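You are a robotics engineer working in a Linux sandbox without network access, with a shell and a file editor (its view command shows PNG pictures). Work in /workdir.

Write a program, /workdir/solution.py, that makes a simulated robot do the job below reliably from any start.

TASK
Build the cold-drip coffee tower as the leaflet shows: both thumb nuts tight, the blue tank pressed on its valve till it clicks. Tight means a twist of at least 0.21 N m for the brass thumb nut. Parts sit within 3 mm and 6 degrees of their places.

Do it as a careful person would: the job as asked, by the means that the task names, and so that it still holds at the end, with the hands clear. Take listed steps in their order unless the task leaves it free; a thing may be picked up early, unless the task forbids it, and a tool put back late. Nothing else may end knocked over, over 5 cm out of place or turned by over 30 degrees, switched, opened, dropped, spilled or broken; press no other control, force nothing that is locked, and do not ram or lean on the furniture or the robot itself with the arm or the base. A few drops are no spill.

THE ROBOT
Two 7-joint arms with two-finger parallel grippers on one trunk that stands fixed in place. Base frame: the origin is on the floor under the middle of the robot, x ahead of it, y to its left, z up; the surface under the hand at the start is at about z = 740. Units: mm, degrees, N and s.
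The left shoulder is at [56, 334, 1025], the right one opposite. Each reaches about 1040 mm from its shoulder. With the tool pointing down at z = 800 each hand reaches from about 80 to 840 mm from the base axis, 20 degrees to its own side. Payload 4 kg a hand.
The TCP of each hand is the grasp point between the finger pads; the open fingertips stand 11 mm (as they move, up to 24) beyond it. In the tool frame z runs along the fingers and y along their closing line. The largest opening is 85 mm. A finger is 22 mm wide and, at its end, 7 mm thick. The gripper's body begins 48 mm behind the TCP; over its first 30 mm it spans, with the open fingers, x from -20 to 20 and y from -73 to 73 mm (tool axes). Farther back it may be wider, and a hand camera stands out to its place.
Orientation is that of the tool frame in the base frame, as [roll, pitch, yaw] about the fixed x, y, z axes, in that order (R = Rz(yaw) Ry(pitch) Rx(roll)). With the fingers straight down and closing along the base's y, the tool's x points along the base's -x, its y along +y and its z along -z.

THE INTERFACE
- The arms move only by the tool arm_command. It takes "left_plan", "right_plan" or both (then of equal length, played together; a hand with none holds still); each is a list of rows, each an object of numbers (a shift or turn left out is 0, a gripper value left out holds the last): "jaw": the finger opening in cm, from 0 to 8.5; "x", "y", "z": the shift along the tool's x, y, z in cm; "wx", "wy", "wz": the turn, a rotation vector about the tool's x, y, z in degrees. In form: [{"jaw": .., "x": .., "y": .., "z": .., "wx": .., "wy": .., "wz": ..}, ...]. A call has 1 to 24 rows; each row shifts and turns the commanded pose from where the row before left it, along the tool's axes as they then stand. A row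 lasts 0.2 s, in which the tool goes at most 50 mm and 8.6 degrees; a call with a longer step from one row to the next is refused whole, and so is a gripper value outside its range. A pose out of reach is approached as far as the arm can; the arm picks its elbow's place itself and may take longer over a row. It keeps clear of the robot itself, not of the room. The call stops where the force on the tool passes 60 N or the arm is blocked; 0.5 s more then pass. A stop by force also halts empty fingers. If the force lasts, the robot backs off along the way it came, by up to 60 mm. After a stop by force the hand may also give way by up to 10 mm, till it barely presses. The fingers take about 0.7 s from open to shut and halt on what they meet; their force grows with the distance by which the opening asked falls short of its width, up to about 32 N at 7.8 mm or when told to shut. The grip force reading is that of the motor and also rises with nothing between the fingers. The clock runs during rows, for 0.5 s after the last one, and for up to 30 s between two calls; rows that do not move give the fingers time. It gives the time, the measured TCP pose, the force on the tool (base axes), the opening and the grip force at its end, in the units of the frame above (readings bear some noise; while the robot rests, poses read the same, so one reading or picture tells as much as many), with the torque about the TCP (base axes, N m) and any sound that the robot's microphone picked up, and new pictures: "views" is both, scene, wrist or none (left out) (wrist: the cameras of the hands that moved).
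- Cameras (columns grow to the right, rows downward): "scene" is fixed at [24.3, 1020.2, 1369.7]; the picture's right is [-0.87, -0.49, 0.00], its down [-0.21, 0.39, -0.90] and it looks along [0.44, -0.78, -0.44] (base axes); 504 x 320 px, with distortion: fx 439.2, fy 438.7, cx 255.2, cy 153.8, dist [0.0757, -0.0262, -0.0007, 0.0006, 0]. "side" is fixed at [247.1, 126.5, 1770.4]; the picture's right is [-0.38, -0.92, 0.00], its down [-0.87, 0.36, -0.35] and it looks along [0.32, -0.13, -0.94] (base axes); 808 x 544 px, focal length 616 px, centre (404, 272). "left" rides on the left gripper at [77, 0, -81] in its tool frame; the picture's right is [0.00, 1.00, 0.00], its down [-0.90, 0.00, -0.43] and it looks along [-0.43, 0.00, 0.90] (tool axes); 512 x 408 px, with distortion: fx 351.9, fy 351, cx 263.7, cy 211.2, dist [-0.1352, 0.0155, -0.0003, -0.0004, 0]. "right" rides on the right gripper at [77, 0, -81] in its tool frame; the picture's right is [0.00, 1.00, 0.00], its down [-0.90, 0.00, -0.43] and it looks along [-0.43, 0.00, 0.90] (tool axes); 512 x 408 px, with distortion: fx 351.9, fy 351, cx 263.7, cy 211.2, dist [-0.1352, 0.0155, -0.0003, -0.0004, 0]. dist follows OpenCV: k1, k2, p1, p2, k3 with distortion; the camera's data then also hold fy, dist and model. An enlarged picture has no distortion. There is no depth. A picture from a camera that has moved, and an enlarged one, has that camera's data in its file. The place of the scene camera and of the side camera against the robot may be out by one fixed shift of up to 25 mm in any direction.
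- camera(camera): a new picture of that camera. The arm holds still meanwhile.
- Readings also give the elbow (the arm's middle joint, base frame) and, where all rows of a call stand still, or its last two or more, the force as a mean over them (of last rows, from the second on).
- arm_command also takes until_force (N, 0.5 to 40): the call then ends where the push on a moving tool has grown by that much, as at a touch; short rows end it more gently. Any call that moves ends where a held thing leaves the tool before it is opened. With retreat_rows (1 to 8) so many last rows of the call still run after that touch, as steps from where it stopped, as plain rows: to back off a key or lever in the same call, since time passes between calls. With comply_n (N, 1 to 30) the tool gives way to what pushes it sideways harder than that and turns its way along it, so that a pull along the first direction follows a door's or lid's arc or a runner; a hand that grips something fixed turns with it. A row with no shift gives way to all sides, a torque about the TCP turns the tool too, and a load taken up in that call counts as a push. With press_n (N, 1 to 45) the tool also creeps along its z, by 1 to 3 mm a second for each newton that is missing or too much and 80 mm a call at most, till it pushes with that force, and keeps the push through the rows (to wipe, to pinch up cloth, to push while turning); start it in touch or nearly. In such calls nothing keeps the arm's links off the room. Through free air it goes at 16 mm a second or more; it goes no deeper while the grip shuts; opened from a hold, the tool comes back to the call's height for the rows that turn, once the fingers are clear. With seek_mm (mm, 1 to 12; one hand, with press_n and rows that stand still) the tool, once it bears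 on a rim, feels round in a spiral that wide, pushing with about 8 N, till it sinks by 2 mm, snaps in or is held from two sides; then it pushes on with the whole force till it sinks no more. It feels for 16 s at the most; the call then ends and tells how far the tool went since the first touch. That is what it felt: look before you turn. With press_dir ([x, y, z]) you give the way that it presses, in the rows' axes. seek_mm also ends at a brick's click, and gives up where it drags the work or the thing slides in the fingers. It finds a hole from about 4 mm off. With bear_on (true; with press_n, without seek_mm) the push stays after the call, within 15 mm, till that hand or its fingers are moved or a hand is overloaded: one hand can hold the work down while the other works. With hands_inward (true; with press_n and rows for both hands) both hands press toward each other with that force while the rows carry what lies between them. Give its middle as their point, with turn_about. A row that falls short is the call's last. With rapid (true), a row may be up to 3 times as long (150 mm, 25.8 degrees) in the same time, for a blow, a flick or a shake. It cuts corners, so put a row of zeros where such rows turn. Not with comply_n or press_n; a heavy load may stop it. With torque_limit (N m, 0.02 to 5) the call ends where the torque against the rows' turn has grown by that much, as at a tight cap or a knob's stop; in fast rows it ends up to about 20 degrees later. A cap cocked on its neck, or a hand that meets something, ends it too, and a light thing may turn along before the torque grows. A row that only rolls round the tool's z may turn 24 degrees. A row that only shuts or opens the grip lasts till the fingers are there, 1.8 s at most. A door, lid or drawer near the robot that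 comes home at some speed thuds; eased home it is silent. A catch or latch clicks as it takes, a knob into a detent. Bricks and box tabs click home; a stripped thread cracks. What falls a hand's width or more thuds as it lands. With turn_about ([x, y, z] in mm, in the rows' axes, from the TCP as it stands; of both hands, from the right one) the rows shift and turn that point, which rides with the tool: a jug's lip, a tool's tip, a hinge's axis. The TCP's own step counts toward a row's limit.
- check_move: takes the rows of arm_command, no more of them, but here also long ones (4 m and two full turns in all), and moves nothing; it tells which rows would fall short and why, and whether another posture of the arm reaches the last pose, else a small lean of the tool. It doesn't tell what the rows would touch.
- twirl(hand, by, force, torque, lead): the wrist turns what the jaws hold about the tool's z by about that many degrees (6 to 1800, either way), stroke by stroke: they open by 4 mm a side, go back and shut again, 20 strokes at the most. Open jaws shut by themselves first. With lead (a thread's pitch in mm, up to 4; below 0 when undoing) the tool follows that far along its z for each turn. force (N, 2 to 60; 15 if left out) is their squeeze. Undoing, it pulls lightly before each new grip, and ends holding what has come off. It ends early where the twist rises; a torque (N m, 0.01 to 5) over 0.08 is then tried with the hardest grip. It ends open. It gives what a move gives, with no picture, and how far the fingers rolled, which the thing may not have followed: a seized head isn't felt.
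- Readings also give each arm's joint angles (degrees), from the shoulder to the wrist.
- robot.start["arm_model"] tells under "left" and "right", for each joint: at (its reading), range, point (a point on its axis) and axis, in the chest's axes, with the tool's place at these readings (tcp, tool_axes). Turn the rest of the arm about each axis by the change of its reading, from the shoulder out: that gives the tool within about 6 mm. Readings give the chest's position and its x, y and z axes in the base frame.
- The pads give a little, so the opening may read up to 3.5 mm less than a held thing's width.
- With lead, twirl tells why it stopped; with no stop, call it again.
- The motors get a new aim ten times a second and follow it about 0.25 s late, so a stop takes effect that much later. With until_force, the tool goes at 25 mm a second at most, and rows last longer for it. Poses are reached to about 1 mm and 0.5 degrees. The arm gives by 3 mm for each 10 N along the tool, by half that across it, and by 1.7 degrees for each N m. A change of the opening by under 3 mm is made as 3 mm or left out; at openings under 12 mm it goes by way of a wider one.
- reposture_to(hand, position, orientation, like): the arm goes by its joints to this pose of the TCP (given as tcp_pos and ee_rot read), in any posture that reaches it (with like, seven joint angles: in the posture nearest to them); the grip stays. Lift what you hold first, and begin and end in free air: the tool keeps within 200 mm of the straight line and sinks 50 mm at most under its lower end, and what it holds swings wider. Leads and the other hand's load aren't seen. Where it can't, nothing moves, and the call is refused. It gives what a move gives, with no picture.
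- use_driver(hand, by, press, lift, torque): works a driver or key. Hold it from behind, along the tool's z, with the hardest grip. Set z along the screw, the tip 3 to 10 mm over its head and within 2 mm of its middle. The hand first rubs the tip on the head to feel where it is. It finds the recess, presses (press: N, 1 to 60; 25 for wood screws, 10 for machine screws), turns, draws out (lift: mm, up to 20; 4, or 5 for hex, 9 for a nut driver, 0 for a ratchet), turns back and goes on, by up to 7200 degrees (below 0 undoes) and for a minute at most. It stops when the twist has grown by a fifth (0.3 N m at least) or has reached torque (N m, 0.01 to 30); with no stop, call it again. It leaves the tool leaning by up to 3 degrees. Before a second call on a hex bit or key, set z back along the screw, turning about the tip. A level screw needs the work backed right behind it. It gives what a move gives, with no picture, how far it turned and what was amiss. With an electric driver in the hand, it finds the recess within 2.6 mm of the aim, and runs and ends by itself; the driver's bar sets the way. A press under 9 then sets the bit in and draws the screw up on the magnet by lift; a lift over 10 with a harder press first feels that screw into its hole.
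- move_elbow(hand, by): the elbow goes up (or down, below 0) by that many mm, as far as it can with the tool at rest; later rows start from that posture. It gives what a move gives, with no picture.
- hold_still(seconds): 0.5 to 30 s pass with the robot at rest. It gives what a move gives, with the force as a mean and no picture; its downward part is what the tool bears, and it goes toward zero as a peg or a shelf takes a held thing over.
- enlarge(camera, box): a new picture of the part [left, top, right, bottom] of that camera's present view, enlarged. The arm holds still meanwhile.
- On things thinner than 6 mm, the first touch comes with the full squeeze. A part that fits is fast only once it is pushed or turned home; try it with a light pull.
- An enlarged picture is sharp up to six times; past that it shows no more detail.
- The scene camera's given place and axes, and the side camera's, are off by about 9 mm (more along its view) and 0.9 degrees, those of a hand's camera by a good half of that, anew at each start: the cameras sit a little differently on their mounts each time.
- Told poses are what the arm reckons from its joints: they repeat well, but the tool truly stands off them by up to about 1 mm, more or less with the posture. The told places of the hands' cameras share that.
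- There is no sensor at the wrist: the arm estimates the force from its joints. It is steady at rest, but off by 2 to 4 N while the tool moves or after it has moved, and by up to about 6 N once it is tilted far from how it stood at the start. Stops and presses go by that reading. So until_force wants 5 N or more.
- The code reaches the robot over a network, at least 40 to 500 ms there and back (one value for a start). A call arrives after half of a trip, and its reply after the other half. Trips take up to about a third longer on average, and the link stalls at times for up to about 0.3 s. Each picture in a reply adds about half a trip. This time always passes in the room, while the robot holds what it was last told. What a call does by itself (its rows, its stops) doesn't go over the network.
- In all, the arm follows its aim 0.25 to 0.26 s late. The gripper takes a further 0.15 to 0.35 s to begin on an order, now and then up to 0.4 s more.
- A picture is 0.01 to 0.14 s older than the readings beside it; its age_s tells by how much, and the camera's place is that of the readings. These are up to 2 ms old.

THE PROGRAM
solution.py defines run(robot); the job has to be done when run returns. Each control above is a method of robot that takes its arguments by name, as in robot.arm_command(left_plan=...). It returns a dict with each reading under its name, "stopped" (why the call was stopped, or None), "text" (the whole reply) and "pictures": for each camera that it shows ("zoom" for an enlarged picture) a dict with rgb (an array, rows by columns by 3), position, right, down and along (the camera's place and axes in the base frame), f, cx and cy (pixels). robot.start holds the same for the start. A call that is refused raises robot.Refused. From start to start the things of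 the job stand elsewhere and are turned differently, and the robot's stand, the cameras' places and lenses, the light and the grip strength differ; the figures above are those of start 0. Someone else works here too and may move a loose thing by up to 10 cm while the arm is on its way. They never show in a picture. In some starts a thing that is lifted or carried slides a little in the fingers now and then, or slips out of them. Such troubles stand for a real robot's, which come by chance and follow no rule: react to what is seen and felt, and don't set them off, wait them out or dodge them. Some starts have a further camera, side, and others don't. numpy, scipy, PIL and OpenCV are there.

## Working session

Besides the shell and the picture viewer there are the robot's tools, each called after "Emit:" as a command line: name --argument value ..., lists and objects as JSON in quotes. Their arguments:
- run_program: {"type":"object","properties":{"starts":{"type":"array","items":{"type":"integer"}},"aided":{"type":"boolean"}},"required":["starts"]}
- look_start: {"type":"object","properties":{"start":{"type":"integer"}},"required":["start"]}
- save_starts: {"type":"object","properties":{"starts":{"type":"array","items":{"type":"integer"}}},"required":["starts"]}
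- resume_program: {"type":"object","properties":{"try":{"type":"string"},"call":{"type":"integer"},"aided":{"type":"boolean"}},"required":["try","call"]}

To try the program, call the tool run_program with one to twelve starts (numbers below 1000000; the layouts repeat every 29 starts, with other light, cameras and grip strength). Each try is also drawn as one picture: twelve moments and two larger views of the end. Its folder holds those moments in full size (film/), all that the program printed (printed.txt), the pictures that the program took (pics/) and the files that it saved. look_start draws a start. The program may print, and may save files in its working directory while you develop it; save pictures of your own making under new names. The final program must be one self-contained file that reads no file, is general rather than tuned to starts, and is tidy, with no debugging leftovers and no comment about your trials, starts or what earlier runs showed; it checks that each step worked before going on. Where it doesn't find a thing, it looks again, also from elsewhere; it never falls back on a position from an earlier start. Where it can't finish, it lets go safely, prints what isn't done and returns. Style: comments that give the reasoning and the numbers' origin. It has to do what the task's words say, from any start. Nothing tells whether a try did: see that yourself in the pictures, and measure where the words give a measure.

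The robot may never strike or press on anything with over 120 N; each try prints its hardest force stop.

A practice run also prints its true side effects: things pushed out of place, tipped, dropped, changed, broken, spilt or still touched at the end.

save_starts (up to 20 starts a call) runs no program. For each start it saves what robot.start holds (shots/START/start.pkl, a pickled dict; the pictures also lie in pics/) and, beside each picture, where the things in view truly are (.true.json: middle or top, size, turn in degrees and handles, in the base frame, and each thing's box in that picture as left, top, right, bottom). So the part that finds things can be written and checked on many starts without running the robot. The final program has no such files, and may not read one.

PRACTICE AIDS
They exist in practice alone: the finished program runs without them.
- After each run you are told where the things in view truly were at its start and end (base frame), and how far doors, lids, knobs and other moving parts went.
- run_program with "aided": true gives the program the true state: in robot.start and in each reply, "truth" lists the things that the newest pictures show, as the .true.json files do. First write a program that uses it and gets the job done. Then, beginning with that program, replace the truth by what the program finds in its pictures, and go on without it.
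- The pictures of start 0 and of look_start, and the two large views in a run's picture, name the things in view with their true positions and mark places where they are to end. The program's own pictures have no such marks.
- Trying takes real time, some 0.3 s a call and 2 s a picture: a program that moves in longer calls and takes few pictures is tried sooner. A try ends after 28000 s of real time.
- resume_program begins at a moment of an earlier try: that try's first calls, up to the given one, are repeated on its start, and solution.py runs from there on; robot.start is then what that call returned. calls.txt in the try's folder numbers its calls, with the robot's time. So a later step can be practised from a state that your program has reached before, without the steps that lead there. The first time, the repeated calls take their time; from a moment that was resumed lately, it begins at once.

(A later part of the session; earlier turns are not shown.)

```bash
cd /workdir; cat runs/040_start130/calls.txt | tail -32; ls -la runs/040_start130/pics | tail; grep -n "def drag" -A90 src/f_job.py | head -220
```

```text
76 161.7 s arm_command
77 162.0 s enlarge
78 164.7 s arm_command
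79 164.9 s enlarge
80 167.6 s arm_command
81 167.9 s enlarge
82 183.4 s arm_command
83 183.6 s enlarge
84 184.7 s arm_command
85 188.5 s arm_command
86 190.1 s arm_command
87 192.9 s arm_command
88 195.2 s arm_command
89 196.5 s arm_command
90 200.9 s arm_command
91 203.0 s arm_command
92 203.3 s enlarge
93 206.1 s arm_command
94 206.4 s enlarge
95 209.1 s arm_command
96 209.3 s enlarge
97 212.0 s arm_command
98 212.2 s enlarge
99 215.5 s arm_command
100 217.7 s arm_command
101 218.0 s enlarge
102 220.8 s arm_command
103 221.0 s enlarge
104 223.7 s arm_command
105 223.9 s enlarge
106 226.6 s arm_command
107 226.9 s enlarge
-rw-r--r-- 1 agent agent    191 Jan  1  1970 121_zoom.json
-rw-r--r-- 1 agent agent 294102 Jan  1  1970 121_zoom.png
-rw-r--r-- 1 agent agent    192 Jan  1  1970 125_zoom.json
-rw-r--r-- 1 agent agent 265502 Jan  1  1970 125_zoom.png
-rw-r--r-- 1 agent agent    184 Jan  1  1970 127_zoom.json
-rw-r--r-- 1 agent agent 280726 Jan  1  1970 127_zoom.png
-rw-r--r-- 1 agent agent    191 Jan  1  1970 129_zoom.json
-rw-r--r-- 1 agent agent 304338 Jan  1  1970 129_zoom.png
-rw-r--r-- 1 agent agent    192 Jan  1  1970 131_zoom.json
-rw-r--r-- 1 agent agent 282167 Jan  1  1970 131_zoom.png
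739:    def drag_base(self, move, posts, goal):
740-        """Draws the base along by one post.
741-
742-        Dragged flat at that height it would tip over. With 7 mm of lift, of which the
743-        arm's give takes about 4, the hand bears that end and the far edge trails.
744-        """
745-        arm = move.arm
746-        path = [grip_pose(post, move.azimuth + wrap(post.yaw - posts[0].yaw), move.pitch) for post in posts]
747-        self.approach(posts[0], move)
748-        self.shut(arm, posts[0])
749-        path = np.array(path) - path[0] + arm.pose
750-        if arm.follow([path[0], *moved(path, 7 * UP), path[-1]], speed=4):
751-            raise Trouble("the base does not slide")
752-        self.base.place, self.base.axes = goal.place, goal.axes
753-        arm.set_jaw(open_width(posts[0]))
754-        self.withdraw(arm)
755-        self.survey()
756-
757-    def bring_base_in_reach(self):
758-        """The nuts need an upright hand, which reaches less far than a leaning one."""
759-        for _ in range(12):
760-            if self.stretches(self.base).max() < MAX_STRETCH - 5:
761-                return
762-            move, posts, stages, blockers = self.plan_drag()
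763-            part = blockers[0] if blockers else None
764-            if part:
765-                move = (self.plan_rescue(part) if part.astray
766-                        else self.plan_relay(part, self.rate_picks(part), keep_off=stages))
767-                if move.arm is None:
768-                    raise Trouble(f"there is no room to put the {part.name} out of the base's way")
769-            with self.recovering(part, move):
770-                if part:
771-                    self.relay(part, move)
772-                else:
773-                    self.drag_base(move, posts, stages[-1])
774-        raise Trouble("the base could not be drawn into reach")
775-
776-    # ------------------------------------------------------- the whole job
777-
778-    def prepare(self):
779-        for arm in self.arms:
780-            arm.shift(max(0, 1130 - arm.place[2]) * UP)
781-            arm.move_to(np.r_[400, 400 * arm.side, 1130, arm.pose[3:]])
782-        for arm in self.arms:
783-            arm.reposture(self.rest_pose(arm))
784-        self.survey()
785-        if self.area is None:
786-            feet = np.vstack([thing.footing() for thing in self.others(self.named("leaflet"))])
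787-            self.area = ConvexHull(feet[:, :2]).equations
788-        if not self.calibrated:
789-            for arm in self.arms:
790-                self.calibrate(arm)
791-            self.survey()  # now to about 2 mm
792-
793-    def clear_hands(self):
794-        """Sets down what a hand still holds, straight below it, and takes both hands away."""
795-        for arm in self.arms:
796-            with suppress(Trouble):
797-                if arm.holding:
798-                    arm.shift((TABLE - 6 - arm.held().bottom) * UP, speed=4, until_force=8)
799-                    self.let_go(arm)
800-            arm.load = None
801-            with suppress(Trouble):
802-                self.route(arm, self.rest_pose(arm))
803-
804-    def build(self):
805-        """Starts afresh from the step it had reached, a few times, if it cannot go on."""
806-        for _ in range(4):
807-            try:
808-                self.prepare()
809-                if not self.tower:
810-                    self.bring_base_in_reach()
811-                for step in STEPS[len(self.tower):]:
812-                    self.install(*step)
813-                return
814-            except Exception as trouble:  # whatever it is, the hands have to let go safely
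815-                print(f"Starting afresh: {trouble}.")
816-            finally:
817-                self.clear_hands()
818-
819-
820-def run(robot):
821-    job = Job(robot)
822-    job.build()
823-    left = [step[0] for step in STEPS[len(job.tower):]]
824-    if left:
825-        print(f"Not done: {', '.join(left)}.")
826-    else:
827-        print("The tower stands, with both nuts tight and the tank clicked home.")
```

View /workdir/runs/040_start130/film.png

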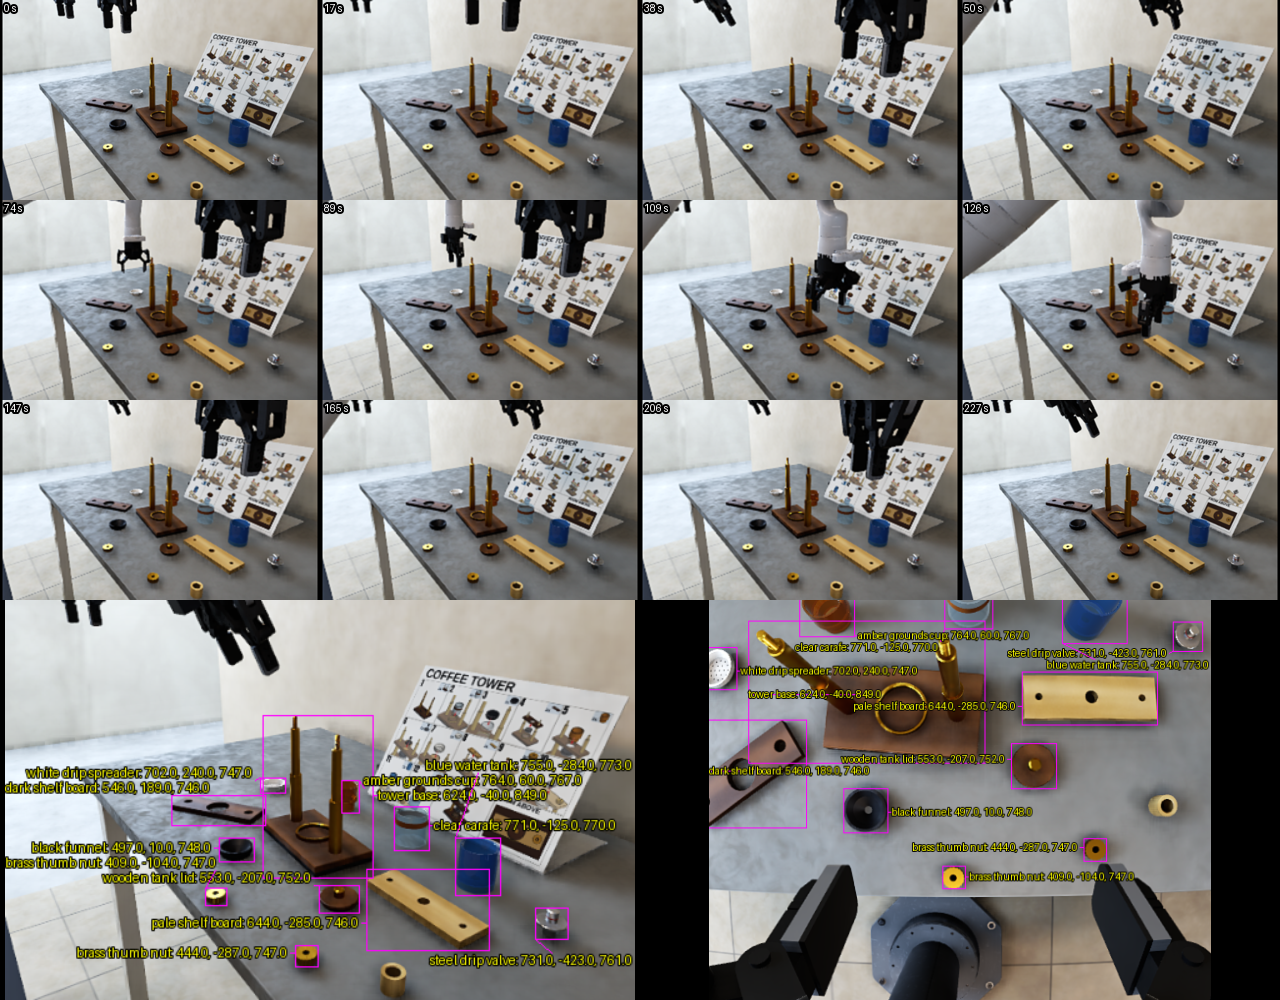

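```bash
cd /workdir; cat src/e_find.py; cat src/z_dev.py
```

```text
# ------------------------------------------------------------------ survey

LIKELY = 0.4  # the least likeness in a survey; under FOUND, since any misfit of colour is taken off
SURE = 0.8    # the edge match that ends a search; a model free to tilt finds more chance edges
CELL = 4.0    # the step of the search over the table, which covers both arms' reach
CELLS = np.stack(np.meshgrid(np.arange(240, 1100, CELL), np.arange(-760, 760, CELL), TABLE, indexing="ij"), -1)[:, :, 0]


def tint_misfit(kind, tint):
    """How far a colour is from a kind's, in units of its spread over lights and views."""
    spread = np.array([0.25, 0.06, 0.08]) + 0.2 * np.abs(kind.tint)
    return np.linalg.norm((tint - kind.tint) / spread)


def find_leaflet(views):
    """The leaflet stands at the back, facing the robot; it is found by its foot and sides."""
    points, tangents = standing("leaflet", (0, 0)).edges(np.zeros(3))
    places = grid(spaced(660, 1080, 7), spaced(-420, 420, 7), [0])
    best = -np.inf, None
    for yaw in spaced(-16, 16, 2):
        turn = spin(UP * yaw).T
        match = sum(view.edge_match(points[::2] @ turn + places[:, None], tangents[::2] @ turn, 2.5).mean(1)
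                    for view in views if view.eye[0] > 650)
        best = max(best, (match.max(), standing("leaflet", places[match.argmax()], yaw)), key=lambda b: b[0])
    return best[1]


def peaks_of(score, spacing, count):
    """The cells with the highest scores that are the highest for some cells round."""
    peaks = np.flatnonzero(score == cv2.dilate(score, np.ones((spacing, spacing))))
    return CELLS.reshape(-1, 3)[peaks[np.argsort(-score.flat[peaks])[:count]]]


def likely_places(views, name, count):
    """Where the downward views agree on circles like a kind's first two rims."""
    votes, seen = 0, 1.0
    for view in views:
        for x, radius, height, _ in KINDS[name].rims[:2]:
            if x == 0:
                pixels = view.project(CELLS + height * UP)
                match = view.circle_match(radius * view.focal / (view.eye[2] - TABLE - height))
                # The widening allows for the cameras' mounts, which may not be known yet.
                votes = votes + view.sample(cv2.dilate(match, np.ones((7, 7))) * view.clear, pixels)
                seen = seen + view.sample(view.clear, pixels)
    return peaks_of(cv2.GaussianBlur(votes / seen, (0, 0), 1), 9, count)


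def examine(views, thing):
    """Fits a thing in the views that show it; returns its likeness, by edges and colour, and the thing."""
    shares = np.array([view.shows(thing.edges(view.eye)[0]) for view in views])
    views = [views[i] for i in np.argsort(-shares)[:4] if shares[i] > 0.6]
    if views and thing.kind.oblong:
        thing = fit(views[:1], thing, SLIDE_TURN, [8, 8, 90])[0]
    twists = SLIDE_TURN if thing.kind.oblong else SLIDE
    fits = [(view, *fit([view], thing, twists, [10, 10, 2][:len(twists)])) for view in views]
    tints = [tint for tint in (view.tint(found) for view, found, _ in fits) if np.isfinite(tint).all()]
    if not tints:
        return -np.inf, thing
    match = sum(match for *_, match in fits) / (len(fits) + 0.3)
    place = np.median([found.place for _, found, _ in fits], 0)
    return match - 0.15 * tint_misfit(thing.kind, np.median(tints, 0)), replace(thing, place=place)


def find_things(views, names, known):
    """The likeliest choice of things of these names that overlap neither each other nor the known ones."""
    views = [copy(view).hide([body for thing in known for body in thing.bodies()]) for view in views]
    sightings = [examine(views, standing(name, place))
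                 for name in sorted(set(names)) for place in likely_places(views, name, 8)]
    sightings = [(likeness - LIKELY, thing) for likeness, thing in sightings
                 if likeness > LIKELY and not any(thing.overlaps(other) for other in known)]
    if not sightings:
        return []
    gains, things = zip(*sightings)
    rules = [([thing.name == name for thing in things], names.count(name)) for name in set(names)]
    rules += [([thing in pair for thing in things], 1) for pair in combinations(things, 2) if Thing.overlaps(*pair)]
    members, limits = zip(*rules)
    choice = milp(-np.array(gains), integrality=1, bounds=(0, 1), constraints=(np.array(members, float), 0, limits))
    return [thing for thing, chosen in zip(things, choice.x) if chosen > 0.5]


def find_tower(views, base):
    """The base of a tower that may have been pushed aside; its ring is hidden, so it is found by its outline."""
    def near(shift):
        guess = replace(base, place=base.place + shift)
        fullest = sorted(views, key=lambda view: -view.shows(guess.footing()))[:3]
        found, match = fit(fullest, guess, SLIDE_TURN, [40, 40, 20])
        return match - np.linalg.norm(found.place - base.place) / 500, found

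    # With the fit's span this covers the 10 cm by which someone may move a thing.
    return max(map(near, grid([-70, 0, 70], [-70, 0, 70], [0])), key=lambda sighting: sighting[0])[1]


def odd_spots(views, known, count):
    """The strongest patches of edges that no known thing explains.

    Only edges in all directions count, which leaves out the table's own borders.
    """
    votes, seen = 0, 0.5
    for view in views:
        view = copy(view).hide([body for thing in known for body in thing.bodies()])
        clear = cv2.erode(view.clear, np.ones((9, 9)))  # shadows and small errors of place
        edges = view.edge_field(0.6) * clear[..., None]
        strength = np.linalg.norm(edges, axis=2, keepdims=True)
        edges = cv2.GaussianBlur(np.dstack([edges, strength]) * (strength > 0.7), (0, 0), 11)
        pixels = view.project(CELLS + 18 * UP)
        weight = view.sample(clear, pixels)
        undirected = np.sqrt(abs(edges[..., 2] - np.hypot(edges[..., 0], edges[..., 1])))
        votes = votes + weight * view.sample(undirected, pixels)
        seen = seen + weight
    return peaks_of(cv2.GaussianBlur(votes / seen, (0, 0), 2), 21, count)


def best_rest(views, name, place, propped):
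    """Tries the ways in which a part can stand or lie near a place; returns the best and its match.

    If there is something to prop it up, any tilt and up to 30 mm of height are tried too.
    """
    kind, shifts = KINDS[name], np.eye(6)[:3]

    def refined(thing):
        turns = thing.axes.T[:2 + kind.oblong]
        twists = np.vstack([shifts, np.c_[0 * turns, turns]])
        for _ in range(2):  # its outline changes as it turns
            thing, match = fit(views, thing, twists, [1.5] * 3 + [5] * len(turns))
        # Upside down, a part can look like an upright one sunk into its floor.
        floor = place[2] if abs(thing.axes[2, 2]) > 0.99 else TABLE
        return thing, match - 0.25 * max(0, floor - thing.bottom - 1)

    def best_of(guesses, twists, spans, count):
        fits = sorted((fit(views, guess, twists, spans) for guess in guesses), key=lambda f: -f[1])
        return [refined(thing) for thing, _ in fits[:count]]

    def best(fits):
        """The fit that explains most: a tank fits as well upside down, but leaves its inner rim unexplained."""
        return max(fits, key=lambda f: (f[1] - FOUND) * sum(len(f[0].edges(view.eye)[0]) for view in views))

    if kind.oblong:
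        guesses = [standing(name, place, yaw, place[2] - TABLE + 10) for yaw in range(0, 180, 10)]
        return refined(best(best_of(guesses, shifts, [30, 30, 12], 4))[0])
    fits = []
    for tilt in (0, *kind.rests):
        azimuths = range(0, 360, 15) if tilt % 180 else [0]
        fits += best_of([lying(name, place, azimuth, tilt, place[2]) for azimuth in azimuths], SLIDE, [24, 24], 2)
    if propped and best(fits)[1] < SURE + 0.2:
        guesses = [lying(name, place, azimuth, tilt, place[2] + 15) for tilt in range(0, 181, 20)
                   for azimuth in np.linspace(0, 360, 1 + int(17 * np.sin(np.radians(tilt))), endpoint=False)]
        # Among so many guesses one fits well by chance, so these have to fit better.
        fits += [(thing, match - 0.08) for thing, match in best_of(guesses, shifts, [24, 24, 15], 8)]
    thing = best(fits)[0]
    if abs(thing.tilt - 90) < 10:  # end for end it may differ by little
        fits.append(refined(lying(name, thing.middle, thing.yaw + 180, 180 - thing.tilt, thing.bottom)))
    return best(fits)


# ---- development hooks
import os, pickle, builtins, inspect, time as _time
_LOG = open('log.txt', 'w') if os.path.exists('.link') else None
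np.set_printoptions(precision=2, suppress=True, linewidth=220)
def log(*a): builtins.print(*a, file=_LOG, flush=True)
def print(*a): log(f"  !! #{_state['n']}", *a); builtins.print(str(a[0])[:70]) if not str(a[0]).startswith('Looking') else 0; _abort(str(a[0]))
def _abort(text):
    if text.startswith('Starting afresh'):
        import traceback; log('\n'.join(l for l in traceback.format_exc().split('\n') if not l.startswith('    ') and ' in g' not in l)[-500:])
    if text.startswith('Starting afresh') and globals().get('ABORT'): raise KeyboardInterrupt
REC = dict(fits=[], survey=[]); TRUTH = {}; _state = dict(n=0, match=0)
def _short(n): return {'dark shelf board': 'dark board', 'pale shelf board': 'pale board'}.get(n, n.split()[-1])
def _note(r):
    seen = {}
    for t in r.get('truth', []): seen.setdefault(_short(t['name']), []).append(t)
    for n, ts in seen.items():
        if n == 'nut' and len(ts) < 2:
            old = TRUTH.get(n, [])
            if len(old) == 2: old.sort(key=lambda o: np.linalg.norm(np.array(o['centre']) - ts[0]['centre'])); old[0] = ts[0]
            elif not old or np.linalg.norm(np.array(old[0]['centre']) - ts[0]['centre']) > 20: TRUTH[n] = old + ts
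        else: TRUTH[n] = ts
class Spy:
    def __init__(s, robot): s._r = robot; s.start = robot.start; s.Refused = robot.Refused; _note(robot.start)
    def __getattr__(s, name):
        def f(**k):
            r = getattr(s._r, name)(**k); _state['n'] += 1; _note(r)
            if 'time' in r: _state['t'] = r['time']
            extra = [l for l in r['text'].split('\n') if l and not l.startswith(('stops so far', 'left_', 'right_', 'time', 'chest', 'left joints', 'right joints'))]
            extra = [l for l in extra if not l.startswith('hardest press')]
            if name == 'move_elbow': extra.append(f"by {k['by']:.0f}")
            if name not in ('enlarge', 'camera') and (extra or r['stopped']):
                h = k.get('hand') or ('left' if 'left_plan' in k else 'right')
                log(f"      #{_state['n']} {name} {[e.replace('the force on the tool changed by as much as was asked', 'touch').split(';')[0] for e in extra]} F", r.get(h + '_contact_force'), r.get(h + '_moment'), r.get(h + '_tcp_pos'), r.get(h + '_width'), r.get(h + '_joint angles') if name == 'twirl' else '')
            return r
        return f
def _err(thing):
    if thing.name in ('post', 'stud') and 'base' in TRUTH:
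        t = TRUTH['base'][0]; ts = [dict(t, centre=np.array(t['centre']) + x * heading(t['yaw'])) for x in (-70, 70)]
    else: ts = TRUTH.get(thing.name, [])
    if not ts: return None, None
    c = thing.to_world(UP * thing.kind.top / 2)
    t = min(ts, key=lambda t: np.linalg.norm(t['centre'] - c))
    return c - t['centre'], t
def _true(thing):
    e, t = _err(thing)
    return '' if t is None else f"err {e.round(1)} tilt {t['tilt']}" + (f" dyaw {wrap(2 * (thing.yaw - t['yaw'])) / 2:.1f}" if thing.kind.oblong else '')
def _pack(v): return dict(n=_state['n'], jpg=cv2.imencode('.jpg', v.rgb, [cv2.IMWRITE_JPEG_QUALITY, 97])[1], f=v.focal, c=v.centre, place=v.told_place, axes=v.told_axes, mount=v.arm.mount.copy(), clear=cv2.imencode('.png', v.clear.astype(np.uint8))[1], hand=v.arm.name)
_fit = fit
def fit(views, thing, twists, spans, *a, **k):
    found, match = _fit(views, thing, twists, spans, *a, **k); self = views[0]
    if len(views) > 1 or a or k: return found, match
    fr = inspect.currentframe(); who = []
    while fr.f_back and len(who) < 5:
        fr = fr.f_back
        if fr.f_code.co_name != 'g': who.append(fr.f_code.co_name)
    if 'examine' not in who and 'best_rest' not in who and ('solve_mount' not in who or spans[0] == 1):
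        ang = Rotation.from_matrix(found.axes @ thing.axes.T).as_rotvec(degrees=True)
        if who[0] not in ('solve_mount', 'sight_load', 'grip') and 'solve_mount' not in who: log(f"    #{_state['n']} fit {thing.name} {who[1] if who[0] == 'update' else who[0]} m={match:.2f} d={(found.place - thing.place).round(1)}" + (f" a={ang[2]:.2f}" if thing.kind.oblong else '') + f" {_true(found)}")
        _state['match'] = match
        REC['fits'].append(dict(_pack(self), who=who, name=thing.name, guess=(thing.place, thing.axes), found=(found.place, found.axes), match=match, twists=twists, spans=spans,
            tool=(self.arm.place, self.arm.axes), opening=self.arm.opening, truth=pickle.loads(pickle.dumps(TRUTH.get(thing.name if thing.name != 'post' else 'base')))))
    return found, match
def _wrap(cls, name, after=None, before=None):
    f = getattr(cls, name)
    def g(self, *a, **k):
        if before: before(self, *a, **k)
        r = f(self, *a, **k)
        if after: after(self, r, *a, **k)
        return r
    setattr(cls, name, g)
_wrap(Job, 'install', before=lambda s, *a: log(f"== #{_state['n']} t={_state.get('t')} install", a))
_wrap(Job, 'plan', after=lambda s, m, part, seat, *a: m.arm and log(f"  SHUNT {part.name} {m.arm.name} {m.start.round()} -> {m.end.round()} jaw {m.opening:.0f} cost {m.cost:.1f}") if isinstance(m, Shunt) else m.arm and log(f"  plan {part.name} at {part.place[:2].round()} {m.arm.name} pitch {m.pitch} az {m.azimuth:.0f}->{m.end_azimuth:.0f} cost {m.cost:.1f}", '' if m.goal is seat else f'RELAY {m.goal.place[:2].round()} tilt {part.tilt:.0f}->{m.goal.tilt:.0f}'))
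_wrap(Job, 'lower', after=lambda s, r, arm, pose, lead: log(f"  #{_state['n']} lower short {r:.1f} lateral {(arm.place[:2] - pose[:2]).round(1)} F {arm.reading('contact_force')}"))
def _route(s, r, arm, goal, jaw=None):
    j = np.array(arm.reading('joint angles')); d = j - posture(arm.side, arm.pose)[0]; e = arm.pose - goal; e[3] = wrap(e[3])
    if abs(e[[0, 1, 3, 4]]).max() > 4 or abs(d[[4, 5, 6]]).max() > 35: log(f"    #{_state['n']} route {arm.name} miss {e.round()} joints {j.round()} off {d.round()}")
_wrap(Job, 'route', after=_route)
_wrap(Arm, 'settle', after=lambda s, r, pose: (np.hypot(*(s.place - pose[:3])[:2]) > 0.3) and log(f"    #{_state['n']} settle left {s.place - pose[:3]}"))
_wrap(Arm, 'seek', before=lambda s: _state.update(p=s.place), after=lambda s, r: log('  seek moved', s.place - _state['p'], s.readings['text'].split(chr(10))[0][:200], s.readings['stopped']))
_wrap(Arm, 'reposture', before=lambda s, pose: log(f"    #{_state['n']} reposture {s.name} elbow off", (s.reading('elbow') - posture(s.side, s.pose)[2]).round()))
def _h0(s, arm): _state['hold'] = arm.hold
def _h1(s, r, arm):
    p, a = _state.pop('hold'); log(f"    #{_state['n']} hold {arm.load.name} m={_state['match']:.2f}/{arm.match:.2f} d={(arm.hold[0] - p).round(1)} a={Rotation.from_matrix(arm.hold[1] @ a.T).as_rotvec(degrees=True).round(1)} {_true(arm.held())}")
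_wrap(Job, 'check_hold', before=_h0, after=_h1)
def _sl(s, r, arm):
    if 'hold' not in _state: log(f"    #{_state['n']} in situ {arm.load.name} m={_state['match']:.2f}/{arm.match:.2f}", r and (r.place - arm.held().place).round(1), r and f"short {r.place[2] - TABLE - r.kind.seat:.1f} {_true(r)}")
_wrap(Job, 'sight_load', after=_sl)
_wrap(Job, 'plan_drag', after=lambda s, r: log('  drag', s.base.place.round(), round(s.base.yaw), '->', r[2][-1].place.round(), round(r[2][-1].yaw), r[0].arm.name, r[0].pitch, round(r[0].azimuth), [t.name for t in r[3]]))
_wrap(Job, 'drag_base', after=lambda s, r, *a: log('  dragged to', s.base.place.round(), round(s.base.yaw)))
def _look(s, v, points=None, margin=0):
    if points is None: REC['survey'].append(dict(_pack(v), truth=pickle.loads(pickle.dumps(TRUTH))))
_wrap(Arm, 'look', after=_look)
def _surv(s, r, *a):
    es = [(t.name, np.linalg.norm(_err(t)[0]).round(1)) for t in s.others(*s.tower) if t.name != 'leaflet' and _err(t)[1]]
    log(f"  survey #{_state['n']} worst", sorted(es, key=lambda e: -e[1])[:2], 'tube', [t.place[:2].round() for t in s.things if t.name == 'tube']); log('  base', _true(s.base)); REC.setdefault('truth', pickle.loads(pickle.dumps(TRUTH)))
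    REC.setdefault('maps', []).append((_state['n'], [(t.name, t.place, t.axes) for t in s.things])); REC.setdefault('states', []).append((_state['n'], [dict(vars(t), built=t in s.tower) for t in s.things], s.area))
def _odd(): return {k: [(t['centre'], t['tilt']) for t in v if t['tilt'] > 3 or 3 < t['foot_top_z'][0] - TABLE < 70] for k, v in TRUTH.items() if k != 'carafe' or v[0]['centre'][2] != 792 if any(t['tilt'] > 3 or 3 < t['foot_top_z'][0] - TABLE < 70 for t in v)}
_sv = Job.survey
def survey(self, *a):
    try: _sv(self, *a)
    finally:
        if _odd(): log('  TRUTH odd', _odd())
Job.survey = survey
_wrap(Job, 'survey', after=_surv)
_br = best_rest
def best_rest(views, name, place, propped):
    t0 = _time.process_time(); t, m = _br(views, name, place, propped); log(f"  #{_state['n']} inspect {name} at {place.round()} {_time.process_time() - t0:.0f}s m={m:.2f} tilt {t.tilt:.0f} low {t.corners()[:, 2].min() - TABLE:.1f} {_true(t)}")
    REC.setdefault('inspect', []).append(dict(n=_state['n'], name=name, place=place, views=[_pack(v) for v in views], truth=_err(t)[1])); return t, m
_sm = solve_mount
def solve_mount(arm, mark, views):
    ok = _sm(arm, mark, views)
    d = np.array([_fit([v], mark, np.eye(6)[:3], [1, 1, 1])[0].place - mark.place for v in views])
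    log(f"  mount {arm.name} {ok} on {mark.name} {arm.mount} rms {np.sqrt((d ** 2).mean(0))} {_true(mark)}"); return ok
_run = run
def run(robot):
    try: _run(Spy(robot))
    except KeyboardInterrupt: pass
    except Exception:
        import traceback; log('\n'.join(l for l in traceback.format_exc().split('\n') if not l.startswith('    ') and ' in g' not in l)[-700:]); builtins.print(traceback.format_exc().strip().split('\n')[-1][:200])
    log('end', _state['n'], _state['t'], {k: [(t['centre'], t['tilt']) for t in v] for k, v in TRUTH.items() if any(t['tilt'] > 2 for t in v)}); pickle.dump(REC, open('rec.pkl', 'wb'))
```

```bash
cd /workdir; sed -n 1,330p src/f_job.py; ls runs/040_start130/pics
```

```text
# --------------------------------------------------------------------- job

# The leaflet's steps: part, what it sits in or on, and its place along the base.
STEPS = (("carafe", "base", 0), ("funnel", "carafe", 0), ("dark board", "base", 0),
         ("cup", "dark board", 0), ("filter", "cup", 0), ("spreader", "cup", 0),
         ("pale board", "base", 0), ("nut", "pale board", -POST), ("nut", "pale board", POST),
         ("valve", "pale board", 0), ("tank", "valve", 0), ("lid", "tank", 0))
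DOWNWARD = 25.5     # the pitch at which the camera looks straight down: its tilt on the gripper
THREAD = 7.0        # a nut's way from the post's tip down onto the board
THREAD_PITCH = 1.2  # that way over the nearly six turns that it takes
STROKE = 140        # of the wrist on a nut: about as much as it turns with the elbow at rest

# Places for each hand's downward pictures, y to its own side. The second round looks
# between the first, behind whatever the fingers and posts hid.
ROUNDS = (((465, 400), (735, 400), (735, 130), (465, 130)),
          ((600, 0), (380, 265), (380, 530), (620, 530), (620, 265)))


class Job:
    def __init__(self, robot):
        readings = dict(robot.start)
        self.robot = robot
        self.arms = [Arm(robot, name, readings) for name in ("left", "right")]
        self.things = []  # all that stands on the table or in the tower
        self.tower = []   # the seated parts
        self.area = None  # half-planes round the things as first found: table for certain
        self.mishaps = []  # the arm and its pose, for each time that something went wrong

    def named(self, name):
        return next(thing for thing in self.things if thing.name == name)

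    def loose(self, seat):
        """The nearest part for a seat, looked for again if none is known."""
        for again in (False, True):
            if again:
                self.survey([seat.place])
            parts = [thing for thing in self.others(*self.tower) if thing.name == seat.name]
            if parts:
                return min(parts, key=lambda part: np.linalg.norm(part.place - seat.place))
        raise Trouble(f"the {seat.name} cannot be found")

    @property
    def base(self):
        return self.named("base")

    @property
    def calibrated(self):
        return all(arm.mount.any() for arm in self.arms)

    def others(self, *things):
        return [thing for thing in self.things if thing not in things]

    def relocate(self, thing, found):
        """Notes where a thing was found; the tower moves as one."""
        tower, origin = [self.base, *self.tower], thing.place
        turn = Rotation.from_matrix(found.axes @ thing.axes.T).as_matrix()  # so that rounding errors do not build up
        for member in tower if thing in tower else [thing]:
            member.place, member.axes = found.place + turn @ (member.place - origin), turn @ member.axes

    # ------------------------------------------------------------- moving

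    def rest_pose(self, arm):
        return np.array([420, 500 * arm.side, 1090, 15 * arm.side, 0], float)

    def travel(self, arm, goal, jaw=None):
        """Goes to a pose, or to the nearest one above it that is safe to move in.

        The way curves round the shoulder, keeps the wrist from winding up, and is no
        higher than it has to be, so that a part that slips has little to fall.
        """
        for other in self.arms:
            if other is not arm and np.linalg.norm(other.place - self.rest_pose(other)[:3]) > 60:
                self.route(other, self.rest_pose(other))
        # The joints drift in long runs of rows, away from where the planner counts on them.
        joints, _, elbow, _ = posture(arm.side, arm.pose)
        if not arm.load and (np.linalg.norm(arm.reading("elbow") - elbow) > 110
                             or abs(arm.reading("joint angles") - joints).max() > 90):
            self.route(arm, self.rest_pose(arm))
            arm.reposture(self.rest_pose(arm))
        self.route(arm, goal, jaw)
        sag = posture(arm.side, arm.pose)[2][2] - arm.reading("elbow")[2]
        if sag > 60:
            arm.call("move_elbow", hand=arm.name, by=float(sag))

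    def withdraw(self, arm):
        """Goes straight up till hand and load are clear of everything."""
        pose = arm.pose[None]
        points = arm_points(arm.side, pose, [arm.opening], arm.load_points())
        rise = safe_height(points, pose, self.others(arm.load))[0] - pose[0, 2]
        stopped = rise > 4 and arm.shift(rise * UP, speed=12 if arm.load else 25)
        if stopped:
            raise Trouble(f"the {arm.name} arm stopped on its way up: {stopped}")

    def route(self, arm, goal, jaw=None):
        self.withdraw(arm)
        start, shoulder = arm.pose, arm.shoulder
        ends = [[arm.distance(pose), arm.bearing(pose), wrap(pose[3] - arm.bearing(pose)), pose[4]]
                for pose in (start, goal)]
        radius, bearing, twist, pitch = np.linspace(*ends, 40).T
        joints = posture(arm.side, np.c_[shoulder + radius[:, None] * heading(bearing)[:, :2],
                                         np.linspace(start[2], goal[2], 40), bearing + twist, pitch])[0]
        if joints[:, 5].min() < 12 or abs(joints[:, 4]).max() > 100:
            # A wrist that goes through straight flips over, so the hand travels upright.
            upright = np.array(ends) * [1, 1, 1, 0]
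            radius, bearing, twist, pitch = np.vstack([np.linspace(ends[0], upright[0], 10), np.linspace(*upright, 20),
                                                       np.linspace(upright[1], ends[1], 10)]).T
        load = arm.load_points()
        things = self.others(arm.load)
        for _ in range(6):
            path = np.c_[shoulder + radius[:, None] * heading(bearing)[:, :2],
                         np.full(40, goal[2]), bearing + twist, pitch]
            points = arm_points(arm.side, path, (arm.opening, jaw or arm.opening), load)
            z = safe_height(points, path, things)
            z[0], z[-1] = max(z[0], start[2]), max(z[-1], goal[2])
            z = np.minimum(np.maximum.accumulate(z), np.maximum.accumulate(z[::-1])[::-1])
            run = np.append(0, np.cumsum(np.linalg.norm(np.diff(path[:, :2], axis=0), axis=1)))
            path[:, 2] = (z - abs(run - run[:, None])).max(1)  # no steeper than 45 degrees
            excess = posture(arm.side, path)[1] - MAX_STRETCH
            if excess.max() < 1:
                break
            radius -= 1.1 * np.maximum(excess, 0)
        stopped = arm.follow([np.r_[start[:3], path[0, 3:]], *path], speed=25 if load else 40, jaw=jaw)
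        if stopped:
            raise Trouble(f"the {arm.name} arm stopped on its way: {stopped}")

    # ------------------------------------------------------------- looking

    def missing(self):
        wanted = Counter(["base"] + [step[0] for step in STEPS])
        return list((wanted - Counter(thing.name for thing in self.things)).elements())

    def survey(self, hints=()):
        """Finds all that is not yet built in, afresh; hints are places where a lost part may be."""
        before, views = self.things, []
        for stations in ROUNDS:
            for arm in self.arms:
                for x, y in stations:
                    self.travel(arm, np.array([x, y * arm.side, 1080, 0, DOWNWARD]), jaw=85)
                    views.append(arm.look())
            things = [find_leaflet(views)]
            if self.tower:
                self.relocate(self.base, find_tower(views, self.base))
            things += [self.base, *self.tower] if self.tower else find_things(views, ["base"], things)
            wanted = [step[0] for step in STEPS[len(self.tower):]]
            self.things = things + find_things(views, wanted + ["tube"], things)
            if not self.missing():
                break
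        if "base" in self.missing():
            raise Trouble("the base cannot be found")
        if not self.calibrated:
            return
        # From above, a part that has moved may look the same upside down or propped up.
        strays = [part for part in self.others(*self.tower) if part.name in wanted and not any(
            old.name == part.name and not old.astray and np.linalg.norm(old.place - part.place) < 15 for old in before)]
        unsettled = [part for part in before if part.astray and part not in self.tower]
        self.things = self.others(*strays)
        for name in sorted(self.missing(), key=wanted.index):
            places = [np.append(part.middle[:2], TABLE if part.bottom < TABLE + 35 else part.bottom)
                      for part in strays + unsettled if part.name == name]
            # Outside the known area the floor may show; the table's edge is nearest in front.
            spots = [spot for spot in odd_spots(views, self.things, 16)
                     if self.inset(spot[None]) > (-150 if spot[0] > 450 else -60)]
            spots.sort(key=lambda spot: self.inset(spot[None]) < -60)
            places += [*spots[:2], *hints, *spots[2:4]]
            if name == wanted[0]:  # no effort is too much for the part that is due
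                places += [hint + 42 * heading(a) for hint in hints[:1] if hint[2] == TABLE for a in range(0, 360, 60)]
                places += spots[4:8]
            self.search(name, places)

    def search(self, name, places):
        """Looks at one place after another till a part is found; True if it is."""
        part, match = None, 0.0
        for place in places:
            part, match = max((part, match), self.inspect(name, place), key=lambda sighting: sighting[1])
            if match > SURE:
                break
        if match < SURE - 0.2:
            return False
        height = part.place[2] - TABLE
        if (height < 2.5) if part.kind.oblong else (part.tilt < 6):
            part = standing(name, part.place, part.yaw, height * (height > 3))
        self.things.append(part)
        return True

    def inspect(self, name, place):
        """Looks closely, from three sides, for a part in any position; returns it and its match."""
        arm, views = self.arms[int(place[1] < 0)], []
        kind = KINDS[name]
        for pose in lookouts(arm, place, 170 if kind.oblong else 105, self.things):
            self.travel(arm, pose, jaw=85)
            view = arm.look(None if kind.oblong else Thing(name, place, np.eye(3)).corners(), 35)
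            views.append(view.hide([body for thing in self.others(*self.tower) if thing.kind.profile
                                    for body in thing.bodies()]))
        propped = any(next(thing.gaps(place[None]))[0] < kind.radius + 30 for thing in self.things)
        part, match = best_rest(views, name, place, propped)
        # Carafe and tank, or funnel and spreader, have nearly one outline. The sight is void
        # if such a twin is known to be there, or if another missing part fits it better.
        if any(part.is_twin(thing) for thing in self.things):
            return part, 0.0
        for other in sorted(set(self.missing()) - {name}) if match > FOUND else []:
            rival, rival_match = best_rest(views, other, place, propped)
            if rival_match > match and rival.overlaps(part):
                return part, 0.0
        return part, match

    def update(self, arm, thing, span, needed=True):
        """Corrects a thing's place from a look at it; returns its edge match."""
        view = arm.look(thing.edges(arm.to_world(arm.lens_place))[0], span + 3)
        view.hide(arm.held().bodies() if arm.load else [])
        if thing.kind.oblong or thing.fallen:
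            found, match = fit([view], thing, SLIDE_TURN, [span, span, span / 2])
        else:
            found, match = fit([view], thing, SLIDE, [span, span])
        if match > FOUND:
            self.relocate(thing, found)
        elif needed:
            raise Trouble(f"the {thing.name} is not where it should be")
        return max(match, FOUND)

    def measure_posts(self, move):
        """Places the base by its two posts, with the hand turned as it will work there.

        Errors of the arm and of the camera's mount then cancel. For a far post the hand leans more.
        """
        arm, posts = move.arm, [post_of(self.base, along) for along in (-POST, POST)]
        for post in posts:
            poses = grid([0], [0], [0], [move.end_azimuth], PITCHES[PITCHES >= move.pitch])
            poses[:, :3] = post.to_world(UP * post.kind.top) - tool_axes(poses) @ [25, 0, 37]
            poses[:, 2] = np.maximum(poses[:, 2], safe_height(arm_points(arm.side, poses, [85]), poses, self.things))
            self.travel(arm, poses[(strain(arm.side, poses) + poses[:, 4]).argmin()], jaw=85)
            self.update(arm, post, 6)
        line = posts[1].place - posts[0].place
        if abs(np.linalg.norm(line) - 2 * POST) > 1.5:
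            raise Trouble("the posts are not seen clearly")
        self.relocate(self.base, standing("base", posts[0].place + line / 2, angle_about(heading(0), line, UP)))

    def calibrate(self, arm):
        """Finds the camera's true mount from sights of one part from all sides.

        The told mount is some millimetres out, and the parts have 0.5 mm of play.
        """
        def handiness(thing):
            return abs(arm.distance(thing.place) - 500) + max(0, 260 - np.linalg.norm(thing.place - self.base.place))

        for attempt in range(4):
            marks = [thing for thing in self.things if thing.name in ("funnel", "spreader", "cup", "tank", "lid")]
            mark, views = sorted(marks, key=handiness)[attempt // 2], []
            for twist, height, back, aside in CALIBRATION_POSES:
                azimuth = arm.bearing(mark.place) + twist
                place = mark.place + height * UP - back * heading(azimuth) + aside * heading(azimuth + 90)
                self.travel(arm, np.append(place, [azimuth, 0]), jaw=85)
                views.append(arm.look(mark.corners(), 16))
            if solve_mount(arm, mark, views):
                return
            self.survey()
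        raise Trouble(f"the {arm.name} camera could not be calibrated")

    # ------------------------------------------------------------ planning

    def wariness(self, arm, place, azimuths):
        """A cost that keeps a hand from repeating a move that went wrong."""
        return sum(5.0 * (abs(wrap(azimuths - pose[3])) < 20) for who, pose in self.mishaps
                   if who is arm and np.linalg.norm(pose[:2] - place[:2]) < POST + 50)

    def awkwardness(self, arm, spots):
        """A cost for places off the distance at which an arm can swing its hand farthest both ways."""
        return abs(arm.distance(spots) - 480) / 8

    def rate(self, thing, ignored, touched=(), askew=0.0):
        ratings = {arm: rate_grips(arm.side, thing, self.others(*ignored), touched, askew) for arm in self.arms}
        return {arm: (azimuths, costs + self.wariness(arm, thing.place, azimuths))
                for arm, (azimuths, costs) in ratings.items()}

    def rate_picks(self, part):
        """A board that no hand can take square, being too far off, is taken askew."""
        for askew in (0, 12, 22):
            ratings = self.rate(part, [part], self.under(part), askew)
            if not part.kind.oblong or any(np.isfinite(costs).any() for _, costs in ratings.values()):
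                break
        return ratings

    def under(self, part):
        return [thing for thing in self.others(part) if part.bottom > TABLE + 3 and thing.overlaps(part)]

    def inset(self, points):
        """How far sets of points stay inside the area that is known to be table."""
        return -(points[..., :2] @ self.area[:, :2].T + self.area[:, 2]).max((-1, -2))

    def free_spots(self, part, keep_off=()):
        """Places on the table with room for a part, and a score that favours near and roomy ones."""
        spots = grid(spaced(340, 800, 20), spaced(-600, 600, 20), spaced(0, 150, 30) if part.kind.oblong else [0])
        rim = standing(part.name, (0, 0)).footing()
        points = rim @ spin(spots[:, 2:] * UP).transpose(0, 2, 1) + (spots * [1, 1, 0])[:, None]
        gaps = np.minimum(60, self.inset(points) + 14)
        for thing in [*self.others(part), *keep_off]:
            inside = np.linalg.norm(spots[:, :2] - thing.place[:2], axis=1) < 50
            gaps = np.minimum(gaps, np.where(inside, 0, next(thing.gaps(points))[0].min(1)))
        score = np.linalg.norm(spots[:, :2] - part.place[:2], axis=1) / 15 - gaps
        return spots[gaps > 14], score[gaps > 14]

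    def plan_relay(self, part, starts, onward=None, keep_off=()):
        """A move to a free spot; with onward, to one from which that move can be made."""
        spots, score = self.free_spots(part, keep_off)
        for ratings, lean in ((starts, 90), onward or (starts, 90)):
            cheapest = np.full(len(spots), np.inf)
            for arm, (_, costs) in ratings.items():
                for pitch in PITCHES[np.isfinite(costs.min(1)) & (PITCHES <= lean)]:
                    poses = np.stack(np.broadcast_arrays(*spots.T[:2], TABLE + 120, arm.bearing(spots), pitch), -1)
                    cheapest = np.minimum(cheapest, strain(arm.side, poses))
            score += 20 * cheapest
        best = Move(np.inf)
        for x, y, yaw in spread_out(spots, score, 14):
            spot = standing(part.name, (x, y), yaw)
            there = self.rate(spot, [part])
            move = best_move(starts, there, spot)
            if onward:
                move.cost += best_move(there, onward[0], None, onward[1]).cost
            best = min(best, move, key=lambda m: m.cost)
        return best

    def plan_lay(self, arm, part, tilt, pitch):
        """The best spot and azimuth for laying a fallen part down at that tilt with that pitch."""
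        spots, score = self.free_spots(part)
        score += self.awkwardness(arm, spots)
        goals = [lying(part.name, spot, azimuth, tilt)
                 for spot in spread_out(spots, score, 8) for azimuth in range(0, 360, 30)]
        costs = np.array([np.linalg.norm(goal.place - part.place) / 100 for goal in goals])
        # There has to be room for the start of the next swing too.
000_left.json
000_left.png
000_right.json
000_right.png
000_scene.json
000_scene.png
000_side.json
000_side.png
011_zoom.json
011_zoom.png
014_zoom.json
014_zoom.png
016_zoom.json
016_zoom.png
019_zoom.json
019_zoom.png
023_zoom.json
023_zoom.png
025_zoom.json
025_zoom.png
028_zoom.json
028_zoom.png
030_zoom.json
030_zoom.png
034_zoom.json
034_zoom.png
037_zoom.json
037_zoom.png
039_zoom.json
039_zoom.png
042_zoom.json
042_zoom.png
044_zoom.json
044_zoom.png
047_zoom.json
047_zoom.png
049_zoom.json
049_zoom.png
052_zoom.json
052_zoom.png
054_zoom.json
054_zoom.png
058_zoom.json
058_zoom.png
061_zoom.json
061_zoom.png
063_zoom.json
063_zoom.png
066_zoom.json
066_zoom.png
068_zoom.json
068_zoom.png
070_zoom.json
070_zoom.png
073_zoom.json
073_zoom.png
075_zoom.json
075_zoom.png
077_zoom.json
077_zoom.png
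081_zoom.json
081_zoom.png
086_zoom.json
086_zoom.png
088_zoom.json
088_zoom.png
090_zoom.json
090_zoom.png
094_zoom.json
094_zoom.png
096_zoom.json
096_zoom.png
098_zoom.json
098_zoom.png
101_zoom.json
101_zoom.png
104_zoom.json
104_zoom.png
114_zoom.json
114_zoom.png
117_zoom.json
117_zoom.png
119_zoom.json
119_zoom.png
121_zoom.json
121_zoom.png
125_zoom.json
125_zoom.png
127_zoom.json
127_zoom.png
129_zoom.json
129_zoom.png
131_zoom.json
131_zoom.png
```

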